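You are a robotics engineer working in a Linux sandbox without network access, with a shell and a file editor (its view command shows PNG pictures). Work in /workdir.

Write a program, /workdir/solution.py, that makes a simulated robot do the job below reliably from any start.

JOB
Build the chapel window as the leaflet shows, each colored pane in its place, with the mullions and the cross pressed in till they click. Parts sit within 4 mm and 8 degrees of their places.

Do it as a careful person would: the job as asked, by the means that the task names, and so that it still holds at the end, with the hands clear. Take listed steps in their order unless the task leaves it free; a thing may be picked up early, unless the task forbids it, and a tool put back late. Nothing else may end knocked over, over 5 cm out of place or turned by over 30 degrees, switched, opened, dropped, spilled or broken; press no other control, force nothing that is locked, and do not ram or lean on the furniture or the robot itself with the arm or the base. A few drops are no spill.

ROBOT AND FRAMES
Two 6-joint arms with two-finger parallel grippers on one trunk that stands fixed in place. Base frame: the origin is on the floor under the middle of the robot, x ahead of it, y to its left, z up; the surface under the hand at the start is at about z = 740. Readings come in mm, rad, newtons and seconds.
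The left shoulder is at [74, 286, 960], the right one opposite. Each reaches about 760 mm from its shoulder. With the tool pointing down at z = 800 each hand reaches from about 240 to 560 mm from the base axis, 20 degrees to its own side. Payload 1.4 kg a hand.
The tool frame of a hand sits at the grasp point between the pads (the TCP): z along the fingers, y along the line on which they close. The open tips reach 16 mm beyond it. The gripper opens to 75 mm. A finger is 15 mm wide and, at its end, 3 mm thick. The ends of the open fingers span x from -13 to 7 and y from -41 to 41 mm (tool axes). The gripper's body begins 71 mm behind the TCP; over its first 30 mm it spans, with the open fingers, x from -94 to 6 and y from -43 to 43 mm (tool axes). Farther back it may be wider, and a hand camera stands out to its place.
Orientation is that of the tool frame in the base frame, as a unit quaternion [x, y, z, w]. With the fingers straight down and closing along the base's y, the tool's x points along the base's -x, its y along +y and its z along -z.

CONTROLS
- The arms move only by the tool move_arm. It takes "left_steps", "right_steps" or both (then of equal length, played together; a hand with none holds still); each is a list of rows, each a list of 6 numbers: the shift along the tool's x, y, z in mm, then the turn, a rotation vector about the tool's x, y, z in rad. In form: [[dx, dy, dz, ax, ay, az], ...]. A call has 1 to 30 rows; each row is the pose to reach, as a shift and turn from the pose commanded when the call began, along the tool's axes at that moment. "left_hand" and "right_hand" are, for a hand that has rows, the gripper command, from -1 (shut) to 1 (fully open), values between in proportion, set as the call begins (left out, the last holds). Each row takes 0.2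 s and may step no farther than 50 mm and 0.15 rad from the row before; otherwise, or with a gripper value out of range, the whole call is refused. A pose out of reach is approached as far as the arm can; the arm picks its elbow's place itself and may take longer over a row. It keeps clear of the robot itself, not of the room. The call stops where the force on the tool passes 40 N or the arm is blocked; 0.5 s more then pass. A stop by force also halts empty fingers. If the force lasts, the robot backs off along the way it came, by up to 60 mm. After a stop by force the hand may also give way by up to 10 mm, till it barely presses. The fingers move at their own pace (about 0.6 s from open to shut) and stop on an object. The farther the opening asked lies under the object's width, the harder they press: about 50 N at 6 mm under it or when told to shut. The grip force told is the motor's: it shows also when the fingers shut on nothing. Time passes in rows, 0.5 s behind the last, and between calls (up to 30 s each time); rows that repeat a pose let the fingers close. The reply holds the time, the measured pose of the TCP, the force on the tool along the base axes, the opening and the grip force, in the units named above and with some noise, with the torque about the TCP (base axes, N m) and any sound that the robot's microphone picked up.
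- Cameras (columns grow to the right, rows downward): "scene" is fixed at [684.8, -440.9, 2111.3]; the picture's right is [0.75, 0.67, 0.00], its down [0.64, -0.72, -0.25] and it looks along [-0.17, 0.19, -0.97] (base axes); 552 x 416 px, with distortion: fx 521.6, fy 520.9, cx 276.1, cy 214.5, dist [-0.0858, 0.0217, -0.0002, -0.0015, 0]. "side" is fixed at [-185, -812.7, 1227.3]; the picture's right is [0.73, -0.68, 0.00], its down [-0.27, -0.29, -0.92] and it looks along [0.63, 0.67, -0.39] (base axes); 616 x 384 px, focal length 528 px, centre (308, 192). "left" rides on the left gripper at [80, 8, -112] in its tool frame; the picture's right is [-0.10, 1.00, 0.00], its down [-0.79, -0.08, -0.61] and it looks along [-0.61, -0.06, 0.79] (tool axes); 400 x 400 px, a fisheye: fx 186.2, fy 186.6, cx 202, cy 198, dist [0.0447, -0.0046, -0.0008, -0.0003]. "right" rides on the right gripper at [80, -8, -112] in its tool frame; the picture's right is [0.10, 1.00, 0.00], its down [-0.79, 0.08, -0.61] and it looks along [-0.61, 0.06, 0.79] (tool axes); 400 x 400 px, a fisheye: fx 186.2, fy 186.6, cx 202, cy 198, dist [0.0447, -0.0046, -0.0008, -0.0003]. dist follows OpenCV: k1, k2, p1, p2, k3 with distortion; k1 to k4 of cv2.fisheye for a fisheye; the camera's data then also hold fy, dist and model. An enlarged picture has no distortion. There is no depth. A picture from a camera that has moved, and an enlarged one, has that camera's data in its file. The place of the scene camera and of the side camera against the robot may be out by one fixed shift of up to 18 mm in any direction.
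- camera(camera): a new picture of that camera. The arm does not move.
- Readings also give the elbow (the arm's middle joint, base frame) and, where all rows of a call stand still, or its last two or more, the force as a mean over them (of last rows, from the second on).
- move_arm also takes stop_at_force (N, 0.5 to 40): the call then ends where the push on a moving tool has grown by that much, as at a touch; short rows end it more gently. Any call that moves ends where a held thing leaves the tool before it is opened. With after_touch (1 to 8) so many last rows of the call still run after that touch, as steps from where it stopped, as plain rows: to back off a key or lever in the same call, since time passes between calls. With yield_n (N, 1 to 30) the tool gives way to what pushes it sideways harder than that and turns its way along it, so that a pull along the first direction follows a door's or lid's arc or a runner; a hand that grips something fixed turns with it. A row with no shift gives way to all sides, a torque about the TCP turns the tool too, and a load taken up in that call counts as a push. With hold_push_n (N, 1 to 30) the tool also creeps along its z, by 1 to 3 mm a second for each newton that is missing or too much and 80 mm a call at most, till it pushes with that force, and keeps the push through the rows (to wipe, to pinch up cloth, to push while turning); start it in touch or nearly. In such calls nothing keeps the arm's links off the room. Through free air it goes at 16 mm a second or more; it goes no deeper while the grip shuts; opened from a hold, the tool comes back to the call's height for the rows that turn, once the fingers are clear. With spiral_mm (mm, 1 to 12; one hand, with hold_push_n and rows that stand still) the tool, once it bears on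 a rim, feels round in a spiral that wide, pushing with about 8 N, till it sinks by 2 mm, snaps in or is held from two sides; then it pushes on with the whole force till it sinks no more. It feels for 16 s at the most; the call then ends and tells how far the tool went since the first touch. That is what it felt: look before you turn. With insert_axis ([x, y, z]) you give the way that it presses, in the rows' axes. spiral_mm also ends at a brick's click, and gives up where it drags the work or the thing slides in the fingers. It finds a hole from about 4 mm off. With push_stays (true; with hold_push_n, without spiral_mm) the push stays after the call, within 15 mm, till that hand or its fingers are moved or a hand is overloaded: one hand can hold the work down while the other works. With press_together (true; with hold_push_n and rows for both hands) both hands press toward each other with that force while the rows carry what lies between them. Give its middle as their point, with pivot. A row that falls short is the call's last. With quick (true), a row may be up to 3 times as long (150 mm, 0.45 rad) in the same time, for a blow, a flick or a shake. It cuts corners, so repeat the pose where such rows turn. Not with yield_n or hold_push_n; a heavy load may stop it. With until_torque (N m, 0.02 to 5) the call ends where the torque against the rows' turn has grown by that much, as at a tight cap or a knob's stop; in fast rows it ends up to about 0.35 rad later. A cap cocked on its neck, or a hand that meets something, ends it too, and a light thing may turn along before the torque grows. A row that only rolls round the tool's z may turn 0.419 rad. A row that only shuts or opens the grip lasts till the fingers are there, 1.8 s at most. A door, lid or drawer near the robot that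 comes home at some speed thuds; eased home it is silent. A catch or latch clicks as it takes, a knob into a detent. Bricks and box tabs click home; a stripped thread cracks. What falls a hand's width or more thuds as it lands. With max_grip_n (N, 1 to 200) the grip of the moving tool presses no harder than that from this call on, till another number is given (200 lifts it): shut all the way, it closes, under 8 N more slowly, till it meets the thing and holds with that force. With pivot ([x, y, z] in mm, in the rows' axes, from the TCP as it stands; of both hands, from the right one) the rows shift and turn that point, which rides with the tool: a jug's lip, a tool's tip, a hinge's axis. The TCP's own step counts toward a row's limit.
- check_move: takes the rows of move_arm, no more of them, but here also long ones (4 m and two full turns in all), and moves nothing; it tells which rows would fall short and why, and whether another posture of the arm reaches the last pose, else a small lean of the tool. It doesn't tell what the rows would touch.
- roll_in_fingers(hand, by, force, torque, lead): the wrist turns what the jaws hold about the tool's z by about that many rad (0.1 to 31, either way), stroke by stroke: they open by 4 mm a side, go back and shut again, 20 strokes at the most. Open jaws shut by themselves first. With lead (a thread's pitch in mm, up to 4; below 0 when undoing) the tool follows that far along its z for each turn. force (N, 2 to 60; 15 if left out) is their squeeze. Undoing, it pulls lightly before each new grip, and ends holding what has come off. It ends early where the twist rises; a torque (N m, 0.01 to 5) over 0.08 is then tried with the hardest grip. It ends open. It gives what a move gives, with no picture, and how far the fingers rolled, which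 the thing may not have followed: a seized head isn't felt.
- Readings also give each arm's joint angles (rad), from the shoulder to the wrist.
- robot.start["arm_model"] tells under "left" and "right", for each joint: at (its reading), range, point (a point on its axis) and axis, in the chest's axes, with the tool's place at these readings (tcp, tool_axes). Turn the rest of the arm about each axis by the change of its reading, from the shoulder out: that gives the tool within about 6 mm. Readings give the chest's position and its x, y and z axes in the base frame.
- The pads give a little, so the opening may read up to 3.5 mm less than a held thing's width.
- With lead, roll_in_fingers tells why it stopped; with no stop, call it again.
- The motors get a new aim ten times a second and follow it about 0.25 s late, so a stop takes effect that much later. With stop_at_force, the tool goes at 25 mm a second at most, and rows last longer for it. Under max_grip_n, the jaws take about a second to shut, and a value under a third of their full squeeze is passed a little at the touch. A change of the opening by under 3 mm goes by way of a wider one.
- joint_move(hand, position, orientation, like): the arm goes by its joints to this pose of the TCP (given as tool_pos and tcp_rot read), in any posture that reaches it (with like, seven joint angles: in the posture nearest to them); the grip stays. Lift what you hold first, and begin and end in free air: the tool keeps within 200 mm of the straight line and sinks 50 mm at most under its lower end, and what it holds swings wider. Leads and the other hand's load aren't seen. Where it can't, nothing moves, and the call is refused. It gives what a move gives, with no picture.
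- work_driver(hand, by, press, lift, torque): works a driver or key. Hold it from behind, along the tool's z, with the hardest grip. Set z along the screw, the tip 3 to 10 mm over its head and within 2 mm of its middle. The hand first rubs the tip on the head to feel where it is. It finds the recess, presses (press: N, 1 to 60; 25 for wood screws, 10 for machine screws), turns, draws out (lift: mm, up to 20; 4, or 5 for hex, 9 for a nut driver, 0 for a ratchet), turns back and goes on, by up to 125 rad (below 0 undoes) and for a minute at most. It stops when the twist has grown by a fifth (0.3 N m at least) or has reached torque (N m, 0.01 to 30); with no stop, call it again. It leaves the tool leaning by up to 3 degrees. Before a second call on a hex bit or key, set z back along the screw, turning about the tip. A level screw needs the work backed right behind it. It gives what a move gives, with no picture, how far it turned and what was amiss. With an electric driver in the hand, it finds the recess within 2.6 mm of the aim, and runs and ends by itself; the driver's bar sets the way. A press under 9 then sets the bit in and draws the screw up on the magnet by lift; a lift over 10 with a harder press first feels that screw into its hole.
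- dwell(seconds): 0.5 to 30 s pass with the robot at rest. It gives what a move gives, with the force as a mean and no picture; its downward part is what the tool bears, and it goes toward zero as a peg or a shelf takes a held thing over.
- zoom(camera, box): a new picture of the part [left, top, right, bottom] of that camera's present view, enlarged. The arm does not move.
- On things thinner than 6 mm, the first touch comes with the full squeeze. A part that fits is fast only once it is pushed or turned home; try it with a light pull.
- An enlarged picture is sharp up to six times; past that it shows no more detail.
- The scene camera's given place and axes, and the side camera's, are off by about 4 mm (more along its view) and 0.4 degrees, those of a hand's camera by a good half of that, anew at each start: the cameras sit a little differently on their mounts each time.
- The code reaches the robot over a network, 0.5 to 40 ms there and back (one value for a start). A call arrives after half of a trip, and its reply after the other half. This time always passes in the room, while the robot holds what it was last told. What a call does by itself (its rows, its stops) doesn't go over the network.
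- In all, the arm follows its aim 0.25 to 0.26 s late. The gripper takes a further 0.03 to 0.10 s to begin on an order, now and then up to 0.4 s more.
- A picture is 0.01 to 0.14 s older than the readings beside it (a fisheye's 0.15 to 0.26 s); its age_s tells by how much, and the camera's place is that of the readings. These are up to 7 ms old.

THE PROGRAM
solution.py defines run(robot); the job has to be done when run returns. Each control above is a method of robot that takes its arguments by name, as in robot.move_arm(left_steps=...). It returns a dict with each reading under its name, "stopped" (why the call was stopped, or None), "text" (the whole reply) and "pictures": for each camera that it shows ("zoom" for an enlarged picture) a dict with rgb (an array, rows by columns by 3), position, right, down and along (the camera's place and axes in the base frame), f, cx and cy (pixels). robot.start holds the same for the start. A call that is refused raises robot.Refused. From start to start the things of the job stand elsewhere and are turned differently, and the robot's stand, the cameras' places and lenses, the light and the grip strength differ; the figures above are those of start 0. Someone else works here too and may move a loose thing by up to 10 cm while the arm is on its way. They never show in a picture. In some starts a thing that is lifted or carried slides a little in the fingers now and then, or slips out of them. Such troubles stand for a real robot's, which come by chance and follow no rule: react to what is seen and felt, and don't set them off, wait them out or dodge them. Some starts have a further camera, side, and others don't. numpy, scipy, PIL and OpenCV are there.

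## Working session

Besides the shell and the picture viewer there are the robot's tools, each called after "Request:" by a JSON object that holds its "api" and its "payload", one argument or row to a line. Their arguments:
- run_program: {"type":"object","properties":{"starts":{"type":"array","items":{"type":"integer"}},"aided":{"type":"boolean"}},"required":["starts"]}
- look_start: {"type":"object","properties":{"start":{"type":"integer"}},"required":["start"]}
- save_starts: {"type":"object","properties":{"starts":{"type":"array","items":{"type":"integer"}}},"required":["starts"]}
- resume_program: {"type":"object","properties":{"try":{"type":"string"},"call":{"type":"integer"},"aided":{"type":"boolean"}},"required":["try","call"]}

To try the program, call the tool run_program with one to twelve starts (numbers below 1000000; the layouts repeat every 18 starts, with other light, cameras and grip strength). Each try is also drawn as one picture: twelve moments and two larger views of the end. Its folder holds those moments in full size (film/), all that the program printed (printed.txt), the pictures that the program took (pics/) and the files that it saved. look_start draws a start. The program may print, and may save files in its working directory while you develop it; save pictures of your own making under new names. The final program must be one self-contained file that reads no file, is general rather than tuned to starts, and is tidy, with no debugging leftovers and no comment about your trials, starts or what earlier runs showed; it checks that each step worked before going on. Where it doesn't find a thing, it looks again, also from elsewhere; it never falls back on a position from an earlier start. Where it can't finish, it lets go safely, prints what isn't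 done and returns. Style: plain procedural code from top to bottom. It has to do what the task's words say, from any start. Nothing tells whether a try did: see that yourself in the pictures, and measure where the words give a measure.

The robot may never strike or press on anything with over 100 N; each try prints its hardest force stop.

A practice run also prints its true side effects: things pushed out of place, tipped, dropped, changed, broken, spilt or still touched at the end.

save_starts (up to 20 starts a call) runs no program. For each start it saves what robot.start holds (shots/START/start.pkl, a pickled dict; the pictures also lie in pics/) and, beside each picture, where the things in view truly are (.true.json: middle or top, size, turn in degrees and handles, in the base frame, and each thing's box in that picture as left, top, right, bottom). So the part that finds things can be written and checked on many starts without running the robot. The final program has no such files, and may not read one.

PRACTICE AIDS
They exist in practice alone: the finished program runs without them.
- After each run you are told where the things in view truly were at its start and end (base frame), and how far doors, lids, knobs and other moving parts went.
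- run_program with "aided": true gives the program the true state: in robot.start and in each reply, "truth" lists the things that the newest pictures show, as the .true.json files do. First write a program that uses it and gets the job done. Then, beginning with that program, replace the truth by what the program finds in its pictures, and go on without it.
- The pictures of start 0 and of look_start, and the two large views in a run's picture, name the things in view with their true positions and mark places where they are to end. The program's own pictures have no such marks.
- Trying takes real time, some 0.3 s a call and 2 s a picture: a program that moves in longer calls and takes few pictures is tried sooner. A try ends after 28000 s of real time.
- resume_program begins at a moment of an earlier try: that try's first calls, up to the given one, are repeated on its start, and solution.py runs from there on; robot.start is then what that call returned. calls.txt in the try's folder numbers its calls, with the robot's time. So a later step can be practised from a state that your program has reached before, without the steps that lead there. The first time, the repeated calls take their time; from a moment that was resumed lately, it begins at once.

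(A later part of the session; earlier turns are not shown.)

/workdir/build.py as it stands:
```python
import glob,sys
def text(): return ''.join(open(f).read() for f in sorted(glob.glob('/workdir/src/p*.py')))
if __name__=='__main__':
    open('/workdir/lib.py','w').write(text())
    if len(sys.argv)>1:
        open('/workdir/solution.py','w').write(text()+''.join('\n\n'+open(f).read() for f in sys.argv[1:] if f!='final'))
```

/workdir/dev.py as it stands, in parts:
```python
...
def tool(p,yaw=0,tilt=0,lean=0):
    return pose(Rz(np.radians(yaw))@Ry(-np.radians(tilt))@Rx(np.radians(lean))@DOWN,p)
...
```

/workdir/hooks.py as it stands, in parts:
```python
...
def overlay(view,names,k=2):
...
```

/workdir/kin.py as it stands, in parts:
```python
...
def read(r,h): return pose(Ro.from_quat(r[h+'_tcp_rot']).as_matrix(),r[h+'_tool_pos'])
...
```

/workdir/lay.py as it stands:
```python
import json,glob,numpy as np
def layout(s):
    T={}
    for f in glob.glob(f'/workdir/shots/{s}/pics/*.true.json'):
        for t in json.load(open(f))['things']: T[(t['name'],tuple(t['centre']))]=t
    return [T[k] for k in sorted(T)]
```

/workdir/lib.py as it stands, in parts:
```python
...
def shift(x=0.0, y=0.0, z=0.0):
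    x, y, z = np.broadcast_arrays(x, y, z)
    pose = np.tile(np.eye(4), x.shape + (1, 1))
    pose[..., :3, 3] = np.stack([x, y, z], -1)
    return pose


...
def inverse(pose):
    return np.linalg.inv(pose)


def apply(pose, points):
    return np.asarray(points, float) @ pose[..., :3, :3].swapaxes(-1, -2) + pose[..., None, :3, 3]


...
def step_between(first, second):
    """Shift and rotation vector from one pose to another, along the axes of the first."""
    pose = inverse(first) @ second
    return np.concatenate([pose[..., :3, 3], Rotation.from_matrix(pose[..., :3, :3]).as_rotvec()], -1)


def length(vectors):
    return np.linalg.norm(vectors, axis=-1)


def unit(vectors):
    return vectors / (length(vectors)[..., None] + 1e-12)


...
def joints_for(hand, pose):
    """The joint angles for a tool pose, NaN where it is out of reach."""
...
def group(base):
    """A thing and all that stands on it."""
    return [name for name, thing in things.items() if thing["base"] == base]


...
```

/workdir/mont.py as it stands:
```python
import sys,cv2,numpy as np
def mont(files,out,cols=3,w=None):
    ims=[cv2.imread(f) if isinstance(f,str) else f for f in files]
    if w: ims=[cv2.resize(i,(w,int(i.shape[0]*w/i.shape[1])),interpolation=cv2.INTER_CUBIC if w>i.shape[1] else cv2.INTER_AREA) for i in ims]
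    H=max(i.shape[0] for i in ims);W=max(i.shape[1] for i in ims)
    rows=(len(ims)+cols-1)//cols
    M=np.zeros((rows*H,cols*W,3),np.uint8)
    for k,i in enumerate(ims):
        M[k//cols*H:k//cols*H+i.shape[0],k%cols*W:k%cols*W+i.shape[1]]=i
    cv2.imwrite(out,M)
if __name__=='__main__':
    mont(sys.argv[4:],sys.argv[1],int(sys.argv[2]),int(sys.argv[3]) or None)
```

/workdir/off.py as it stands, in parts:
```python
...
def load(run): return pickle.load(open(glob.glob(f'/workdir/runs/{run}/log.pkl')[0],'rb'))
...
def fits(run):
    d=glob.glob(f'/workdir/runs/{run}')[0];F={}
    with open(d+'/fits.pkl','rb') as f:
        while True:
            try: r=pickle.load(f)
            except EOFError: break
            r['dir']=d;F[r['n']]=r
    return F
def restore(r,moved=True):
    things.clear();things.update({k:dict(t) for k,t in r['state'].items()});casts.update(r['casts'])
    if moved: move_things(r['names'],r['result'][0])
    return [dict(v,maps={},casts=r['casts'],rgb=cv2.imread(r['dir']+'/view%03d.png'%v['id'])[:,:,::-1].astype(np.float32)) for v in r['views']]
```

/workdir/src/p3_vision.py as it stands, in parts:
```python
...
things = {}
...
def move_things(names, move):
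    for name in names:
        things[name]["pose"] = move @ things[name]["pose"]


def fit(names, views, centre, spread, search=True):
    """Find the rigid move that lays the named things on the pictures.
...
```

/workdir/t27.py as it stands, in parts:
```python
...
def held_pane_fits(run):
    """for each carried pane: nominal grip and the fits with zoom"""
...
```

```bash
cd /workdir && cat > t30.py <<'E'
exec(open('off.py').read())
for run in sys.argv[1:]:
    F=fits(run);seen=set()
    for n in sorted(F):
        r=F[n];name=r['names'][0]
        if not name.startswith('pane ') or name=='pane rack' or len(r['names'])>1 or len(r['views'])<2: continue
        if r['state'][name]['base']!='plinth' or r['views'][1]['id'] in seen or r['result'][1]<.5: continue
        seen.add(r['views'][1]['id'])
        V=restore(r,False);P=things[name]['pose'];c=apply(P,[(0,0,20)])[0]
        ms=[m for m in group('plinth') if 'mull' in m]
        mv0,f0,_=fit(ms,V[1:],c,np.diag([1,1,1,.002,.002,.002]))
        mv,f,left=fit([name],V[1:],c,np.diag([3,3,3,.005,.005,.005]))
        ray=unit(c-V[0]['pose'][:3,3]);d=apply(mv,[c])[0]-c;d0=apply(mv0,[c])[0]-c
        print(run[4:],things[name]['shape'][:3],'dist %.0f'%length(c-V[0]['pose'][:3,3]),'f %.2f'%f,'along %.1f +-%.1f'%(d@ray,length(ray@left[:3])),'d',P[:3,:3].T@d,'mull along %.1f f %.2f'%(d0@ray,f0))
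E
python3 t30.py 028_start21 028_start24 028_start28; python3 - <<'E'
import pickle
d=pickle.load(open('/workdir/runs/028_start24/end.pkl','rb'));print(list(d['truth'].values())[3][-1])
E
```

```text
start21 gre dist 300 f 0.98 along -0.5 +-1.9 d [-0.001 -0.471  0.299] mull along -0.4 f 0.92
start21 red dist 265 f 1.00 along -0.7 +-2.4 d [0.001 0.749 0.416] mull along -0.6 f 0.97
start21 gre dist 244 f 0.00 along 0.0 +-3.0 d [0. 0. 0.] mull along -0.3 f 0.96
start21 blu dist 270 f 0.06 along 0.7 +-2.5 d [ 1.365  0.092 -0.071] mull along 0.3 f 0.81
start24 gre dist 300 f 0.98 along -0.5 +-1.8 d [-0.002  0.366  0.39 ] mull along -0.3 f 0.90
start24 red dist 273 f 1.00 along 0.1 +-1.5 d [-0.003  0.525 -0.412] mull along -0.2 f 0.90
start24 gre dist 289 f 1.00 along -0.1 +-1.7 d [0.    0.167 0.052] mull along -0.1 f 0.99
start24 blu dist 206 f 1.00 along -2.7 +-2.3 d [0.    2.097 1.741] mull along -0.1 f 1.00
start24 yel dist 267 f 1.00 along -1.0 +-1.6 d [ 0.    -0.928  0.628] mull along -0.9 f 0.91
start24 blu dist 202 f 1.00 along -3.5 +-2.3 d [0.    2.658 2.362] mull along -2.2 f 0.64
start24 pur dist 228 f 0.98 along -2.4 +-1.2 d [-0.004  1.593  1.863] mull along -0.7 f 0.91
start28 gre dist 260 f 1.00 along 3.6 +-2.4 d [-0.001 -2.144 -2.88 ] mull along -0.3 f 0.94
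start28 red dist 243 f 0.00 along 0.0 +-3.0 d [ 0.    0.31 -0.24] mull along -0.2 f 0.97
{'name': 'red pane', 'centre': [520.0, 157.0, 784.0], 'size': [56.0, 5.0, 40.0], 'yaw': -91.0, 'tilt': 0, 'foot_top_z': [764.0, 804.0]}
```

```bash
cd /workdir && cat > t31.py <<'E'
exec(open('t27.py').read().split("if __name__")[0])
ims=[]
for run,ks in (('028_start21',(3,4)),('028_start24',(5,))):
  C=[c for c in held_pane_fits(run) if abs(c['grip'][1,0])>.7]
  for k in ks:
    c=C[k];r=c['recs'][-1]
    V=restore(r);tool=things[c['hand']+' palm']['pose'];P=tool@c['grip'];things[c['name']]['pose']=P
    fr=tool@shift(z=5);mv,f,left=fit([c['name']],V[1:],fr[:3,3],np.kron(np.eye(2),fr[:3,:3])*(3,.5,3,.005,.01,.005))
    move_things([c['name']],mv)
    ims.append(overlay(V[1],[c['name'],c['hand']+' finger+',c['hand']+' finger-']+group('plinth'),2)[::,::])
    print(c['shape'],length(fr[:3,:3].T@left[:3]),step_between(P,mv@P))
cv2.imwrite('v/a.png',cv2.resize(np.hstack(ims),None,fx=.75,fy=.75,interpolation=cv2.INTER_AREA))
E
python3 t31.py
```

```text
green pane [0.132 0.06  0.206] [0.201 0.895 0.473 0.001 0.001 0.001]
blue pane [0.121 0.057 0.191] [ 0.029  4.692  1.298  0.001  0.001 -0.   ]
blue pane [0.121 0.057 0.195] [-0.058  4.549  2.209  0.002 -0.    -0.002]
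```

View /workdir/v/a.png

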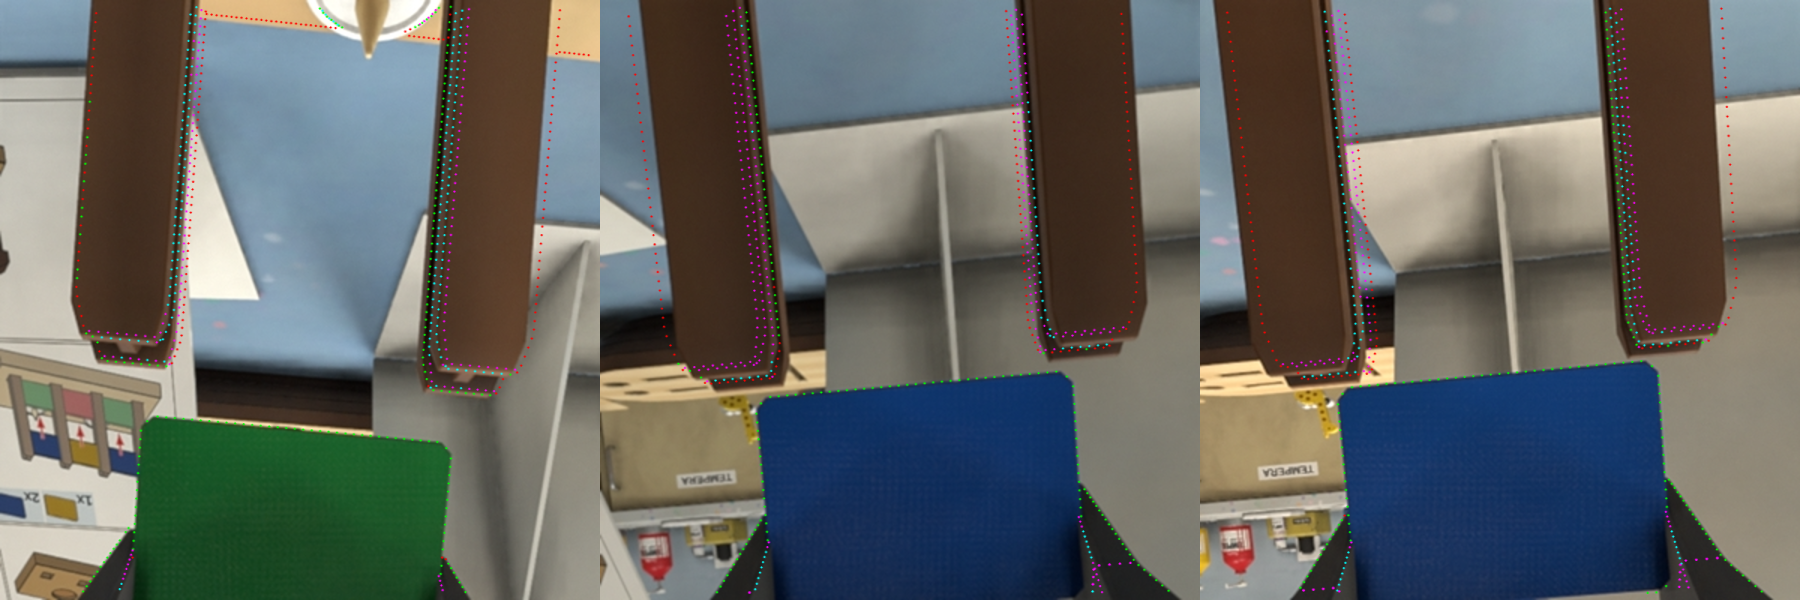

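```bash
cd /workdir && cat > t32.py <<'E'
exec(open('off.py').read())
np.set_printoptions(precision=1,suppress=True,linewidth=200,formatter={'float':lambda x:'%6.1f'%x})
for run in sys.argv[1:]:
    F=fits(run);prev=None;print(run)
    for n in sorted(F):
        r=F[n]
        if 'plinth' not in r['names'] or len(r['views'])<2 or r['result'][1]<.6: continue
        hand=r['views'][0]['camera'];held=[k for k,t in r['state'].items() if t['base']==hand and not k.startswith(hand)]
        T=r['state'][hand+' palm']['pose'];T1=inverse(r['result'][0])@T
        q0,q1=joints_for(hand,T),joints_for(hand,T1)
        if prev and prev[0]==held and length(prev[2][:3,3]-T[:3,3])<50:
            print(hand[0],held[0][:4],'dJ',(q0-prev[1])*1000,' corr',(q1-q0)*1000,' tcp',T1[:3,3]-T[:3,3])
        prev=(held,q1,T1)
E
python3 t32.py 028_start21 028_start24 028_start28 028_start18
```

```text
028_start21
l ligh dJ [   8.5   44.2  -12.6  -14.4   -1.5   -6.5]  corr [   1.0    0.1    2.9   -2.1   -0.4    1.0]  tcp [  -0.6   -0.5   -0.7]
l ligh dJ [  -3.8   23.0   19.6  -45.1  -10.0   -7.0]  corr [  -2.5   -0.1    1.9   -1.0   -1.3   -0.9]  tcp [   0.1    1.2   -0.5]
l mull dJ [ -15.1   26.6   47.2  -67.9  -10.6   -9.2]  corr [  -1.2   -1.7    7.2   -5.0    1.6   -1.0]  tcp [  -0.8    0.9   -1.2]
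l mull dJ [  -4.1   27.0   45.6  -63.7   -5.4    3.5]  corr [  -8.6    1.0    4.3   -4.8   -2.6    0.3]  tcp [   0.6    3.4   -1.4]
l mull dJ [   8.3  -15.4    7.2   -3.6    3.3   -2.1]  corr [   6.7   -1.8   -1.3    0.8    1.6    1.3]  tcp [  -0.4   -2.7    1.1]
l mull dJ [   0.0   -2.8   76.2  -96.2    0.3   -9.3]  corr [   0.5    0.0    0.1    0.4    1.4   -3.6]  tcp [  -0.1    0.2   -0.1]
l mull dJ [   4.3   13.9   67.4  -82.0   -0.3  -13.7]  corr [   0.4    0.4    1.2    0.3   -0.1   -2.6]  tcp [  -0.4    0.2   -0.7]
r pane dJ [  -5.7   63.4   26.9  -64.1    0.3    1.9]  corr [  -4.1    5.0   -1.3   -0.4   -0.8   -1.8]  tcp [   0.7   -1.1   -1.2]
l pane dJ [  -7.2   42.4   18.8  -26.6  -12.5  -24.4]  corr [  -2.5    1.4    3.0   -2.3   -4.6   -2.3]  tcp [  -0.2    0.5   -1.4]
l pane dJ [  -0.3   42.3   29.2  -48.9   14.4   18.4]  corr [   5.8    2.1    1.0   -1.0    3.6    3.3]  tcp [  -0.8   -2.0   -1.0]
r pane dJ [   0.7   29.0  -23.8   36.2   -5.8   32.8]  corr [   0.9   -0.5    1.2   -0.9   -4.6    0.0]  tcp [  -0.7    0.9   -0.3]
l pane dJ [  11.4   55.8   39.5  -89.6   43.1    3.9]  corr [   4.6    3.5    0.3   -0.5    2.2    2.7]  tcp [  -0.5   -1.7   -1.5]
r pane dJ [  15.4   16.8   29.3  -47.9    9.5   20.4]  corr [  -0.6    2.1   -0.6   -0.9    2.9    0.3]  tcp [   0.5   -0.6   -0.8]
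l pane dJ [   0.8   21.8   26.5  -31.7   -5.8   -3.3]  corr [   0.3    0.9    2.2   -2.1   -1.7   -2.1]  tcp [  -0.2   -0.3   -0.9]
028_start24
l ligh dJ [  -4.5   -3.7  123.4 -140.1  -31.4   -1.6]  corr [  -6.8    0.8    2.5   -2.9   -0.9   -1.8]  tcp [   0.3    3.3   -0.9]
l mull dJ [  -5.5   22.1   35.5  -58.3   -9.9  -13.8]  corr [   0.8   -5.1    1.5    0.1   -3.4    3.1]  tcp [   0.4   -0.8    1.5]
l mull dJ [  -4.1   39.6   20.4  -50.4  -12.7   -9.8]  corr [   0.6    2.3    1.4    0.2    0.3    0.7]  tcp [  -0.6   -0.3   -1.2]
l ligh dJ [   3.8    1.7   95.9 -113.5  -35.2    1.0]  corr [   9.1    0.0    1.5   -2.5   -4.2    2.0]  tcp [  -1.9   -5.2   -0.0]
l ligh dJ [  -8.0    0.1   -8.4   15.7    5.5   -3.0]  corr [  -8.0   -0.9   -3.6    4.0   -1.4   -6.7]  tcp [   2.1    3.8    1.3]
l ligh dJ [   7.5   -2.5   12.9  -20.5    3.1    7.8]  corr [   6.4   -0.8    1.1   -1.5    4.6    2.3]  tcp [  -0.9   -2.6   -0.1]
l mull dJ [ -11.3   12.2   52.1  -62.0   -6.3    2.3]  corr [  -2.7   -1.0    5.4   -2.7    0.3    3.1]  tcp [  -0.8    1.2   -1.1]
l mull dJ [   2.6    4.0   52.7  -42.7  -17.0    0.9]  corr [   5.2   -1.1    2.5   -3.7   -1.7    6.3]  tcp [  -0.5   -2.6   -0.1]
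l mull dJ [  -5.4    7.8   11.8    1.7   -8.1  -11.2]  corr [  -7.8   -0.4   -2.3    0.2   -0.5   -4.1]  tcp [   1.5    3.3    0.7]
l mull dJ [   7.7    1.0  -12.0   16.5   12.8   -4.5]  corr [   2.5   -0.2    1.2    0.9    0.7    0.6]  tcp [  -0.8   -0.9   -0.3]
l mull dJ [  -4.7   18.1   33.3  -48.9   -3.4   -1.8]  corr [  -2.9    1.5   -1.1    0.4   -0.8    0.9]  tcp [   0.6    1.0   -0.4]
l mull dJ [   5.6  -15.9   93.6 -103.7    9.2    9.2]  corr [   9.6    0.0   -5.1    2.6    1.2    1.6]  tcp [  -1.6   -4.4    1.4]
l mull dJ [ -10.5  -14.3   28.9  -10.2    7.8    9.2]  corr [  -8.2   -1.0    0.8   -1.2    1.6   -1.1]  tcp [   2.1    3.8    0.3]
l mull dJ [   8.9    7.1   -1.9    3.2   -5.9    2.1]  corr [   8.9    1.3   -2.1    1.9   -0.0    1.3]  tcp [  -2.1   -3.9   -0.1]
l mull dJ [ -10.4   -4.6   -2.5   -0.8   -2.9   -6.6]  corr [  -4.4   -1.2    1.2   -1.4   -0.7   -2.9]  tcp [   1.1    1.9    0.3]
r pane dJ [ -54.2   88.3  -95.0    2.6  -30.6  -37.8]  corr [  -3.8    0.7    5.6   -1.4    1.1    7.0]  tcp [  -0.5   -2.3   -1.4]
l pane dJ [   0.0   26.8   32.1  -41.9   -5.9  -10.2]  corr [   0.7   -0.2    5.3   -4.1   -4.3   -2.0]  tcp [  -0.5   -0.9   -1.3]
l pane dJ [ -44.2  137.5 -177.2  218.3  -71.9   -0.1]  corr [  -0.2    1.7    1.0   -0.3   -0.5    2.3]  tcp [  -0.2   -0.0   -1.1]
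r pane dJ [  -8.1   56.7  -63.5   29.6  -32.4  -14.7]  corr [  -3.6   -0.8    6.6   -3.7   -1.4   -1.8]  tcp [  -0.2   -2.1   -1.3]
l pane dJ [   0.3   10.9   38.5  -42.4  -11.0   -4.9]  corr [  -0.4    3.0   -1.6   -0.2    0.3   -1.1]  tcp [   0.4    0.1   -0.9]
l pane dJ [  -2.6   39.3   53.9  -92.4   26.6    2.3]  corr [  -4.6    5.2   -2.0    0.3    0.7    1.4]  tcp [   0.7    2.0   -1.5]
r pane dJ [   0.4   39.0   -4.3  -18.4  -12.4  -18.5]  corr [   1.8    2.4    2.4   -1.9   -0.0    1.3]  tcp [  -1.3    0.1   -1.5]
l pane dJ [  -3.8   20.7   28.2  -38.8   -4.3  -14.7]  corr [   0.0    3.5   -0.8    0.7   -3.9   -2.2]  tcp [  -0.2   -0.5   -1.4]
r pane dJ [   1.6    4.1   40.9  -84.8   17.7  -13.8]  corr [   1.8    1.4   -6.5    4.4    1.4   -3.0]  tcp [  -0.4    0.9    1.2]
r pane dJ [  -9.3   21.2   23.5  -31.7  -14.2  -17.6]  corr [  -5.6    2.8   -1.7   -0.2   -0.1    0.1]  tcp [   1.7   -1.4   -0.7]
l pane dJ [  -0.2   45.3    3.5  -14.2   10.0    9.4]  corr [  -1.8    0.1    2.0   -1.0    3.7    3.1]  tcp [  -0.1    1.3   -0.6]
028_start28
l ligh dJ [ -10.0   12.3   43.1  -73.2   -9.9  -17.6]  corr [  -6.2   -0.3    1.2   -1.8   -3.2   -4.8]  tcp [   0.7    2.2   -0.1]
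l mull dJ [   5.9   41.8   65.8  -80.1    0.4    3.1]  corr [  -0.6    0.3    0.8    0.8    0.3   -1.1]  tcp [  -0.5    0.0   -0.4]
l mull dJ [  -0.9   13.6   48.7  -62.4    1.6  -13.9]  corr [   1.2   -2.7    8.0   -6.6    2.4   -3.8]  tcp [  -0.5   -0.5   -1.1]
l mull dJ [   1.5   25.8   35.9  -48.9   11.0   -4.8]  corr [   0.5    0.8    5.5   -3.7    3.5   -1.2]  tcp [  -1.0   -0.1   -1.7]
l ligh dJ [   3.6   24.1   28.8  -58.6   10.4   -0.0]  corr [   7.5    0.8    0.2   -0.9    5.9   -3.1]  tcp [  -0.8   -2.8   -0.6]
l mull dJ [  -2.4   -3.0   71.3  -87.5   -0.4    4.1]  corr [  -6.7   -0.6   -3.0    1.4    2.2   -0.1]  tcp [   1.7    2.5    1.0]
l mull dJ [ -10.1    0.0   97.5 -103.2  -10.0    8.2]  corr [  -5.3    1.1   -2.3    1.7   -1.4    1.7]  tcp [   1.0    1.8    0.2]
l mull dJ [  -4.6    1.5   39.0  -53.1  -14.0   -1.4]  corr [  -6.7    0.2   -0.8    0.2   -0.9   -3.3]  tcp [   1.5    3.0    0.1]
l mull dJ [   2.5   -2.7   39.8  -52.7    5.8  -15.4]  corr [  -4.4   -2.5   -2.1    2.4    4.1   -4.4]  tcp [   1.7    1.9    1.6]
r mull dJ [  -6.8   -2.0  118.2 -109.2   -1.3   18.3]  corr [   1.6   -0.9   -3.8    8.3    1.7    2.2]  tcp [  -0.7    0.6    0.7]
r mull dJ [  -2.2   16.8    1.6   -2.2   -1.2    2.3]  corr [   0.3   -1.6   -4.6    5.7    1.3    0.7]  tcp [   0.3    0.2    1.8]
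r mull dJ [  -0.2    5.1   10.2   -2.9   -2.5   -8.2]  corr [  -0.9    0.4   -2.8    4.9   -0.5   -5.4]  tcp [   0.4   -0.6    0.2]
r mull dJ [  -0.1   -3.7    8.8  -13.7    0.5    9.8]  corr [  -0.5   -3.7    5.8   -2.0    3.6    4.2]  tcp [  -0.3   -0.9    0.1]
r mull dJ [   2.2  -23.1  -40.9   52.4   -0.2   -0.4]  corr [  10.5   -2.1    4.1   -2.0    0.8   -2.3]  tcp [  -4.0    5.2   -0.1]
r mull dJ [ -10.3   14.6   25.7  -46.9   -0.4   -0.0]  corr [  -7.7    1.0    1.5   -0.3    0.9    0.3]  tcp [   2.5   -4.3   -1.2]
r pane dJ [   6.4  -12.0   80.4  -87.2   15.0   14.0]  corr [   2.6   -3.5    1.5    0.8    4.2    3.7]  tcp [  -1.0    0.3    1.1]
r pane dJ [  -0.1   -0.9   47.3  -58.7   22.5    6.6]  corr [  -0.7    0.8   -0.4    1.6    2.7    1.6]  tcp [   0.4   -0.7   -0.6]
028_start18
r ligh dJ [  -6.6   -2.0   74.7 -103.7    4.2    9.5]  corr [  -0.5    1.1   -1.8    1.1   -0.1   -0.5]  tcp [   0.3   -0.2   -0.1]
r ligh dJ [  -2.4   27.8   19.5  -42.6    4.4   -3.5]  corr [  -0.3    0.8   -0.2   -1.1    0.6   -2.1]  tcp [   0.2   -0.2   -0.3]
l mull dJ [ -13.1   28.4   -2.6  -30.0   -3.6   -2.0]  corr [  -3.9   -1.8    7.9   -6.3    0.2    0.8]  tcp [   0.6    1.8   -1.2]
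l mull dJ [   4.5  -10.2   75.7  -84.7    8.2   -4.3]  corr [  -3.0   -2.4   -0.5   -0.7    1.9   -3.9]  tcp [   1.5    1.3    1.4]
l mull dJ [   2.5   -5.5   60.8  -70.5    6.2   -2.1]  corr [  -1.5   -1.8   -1.0   -0.7    1.5   -2.6]  tcp [   1.1    0.5    1.4]
l mull dJ [  -1.7   18.7   38.8  -57.2    1.0   -7.2]  corr [  -4.3   -0.4    3.7   -6.8    2.1   -5.8]  tcp [   2.3    1.9   -0.1]
l mull dJ [   5.6    8.2  -12.1   27.4    1.2    6.4]  corr [   7.5   -1.9    1.4   -1.9    2.3    1.1]  tcp [  -3.2   -2.6    1.0]
l mull dJ [  -9.0    4.3   -3.1   -4.8   -3.2   -1.3]  corr [  -4.2    1.6   -0.1   -2.3   -3.2   -2.1]  tcp [   1.8    1.0   -0.8]
r pane dJ [ -21.1   97.4 -106.1   81.6  -41.3   30.0]  corr [  -2.8   -3.7    9.7   -8.5   -2.0   -1.5]  tcp [   0.4   -1.1   -0.9]
r pane dJ [ -15.4   37.2    3.7  -13.5  -22.4   -0.2]  corr [  -3.8   -2.2    3.0   -2.1   -0.7   -3.7]  tcp [   0.9   -1.7    0.2]
r mull dJ [  -1.8   -5.3   68.4  -66.1   -4.0   -5.1]  corr [  -0.9    0.5   -3.5    0.5    1.0    0.5]  tcp [   1.0   -0.0    0.7]
l mull dJ [  49.7   41.9 -105.5  -35.1 -182.5  -66.5]  corr [  -2.9    4.0  -14.9   12.1   -1.8   -1.2]  tcp [   1.3    0.5    2.1]
```

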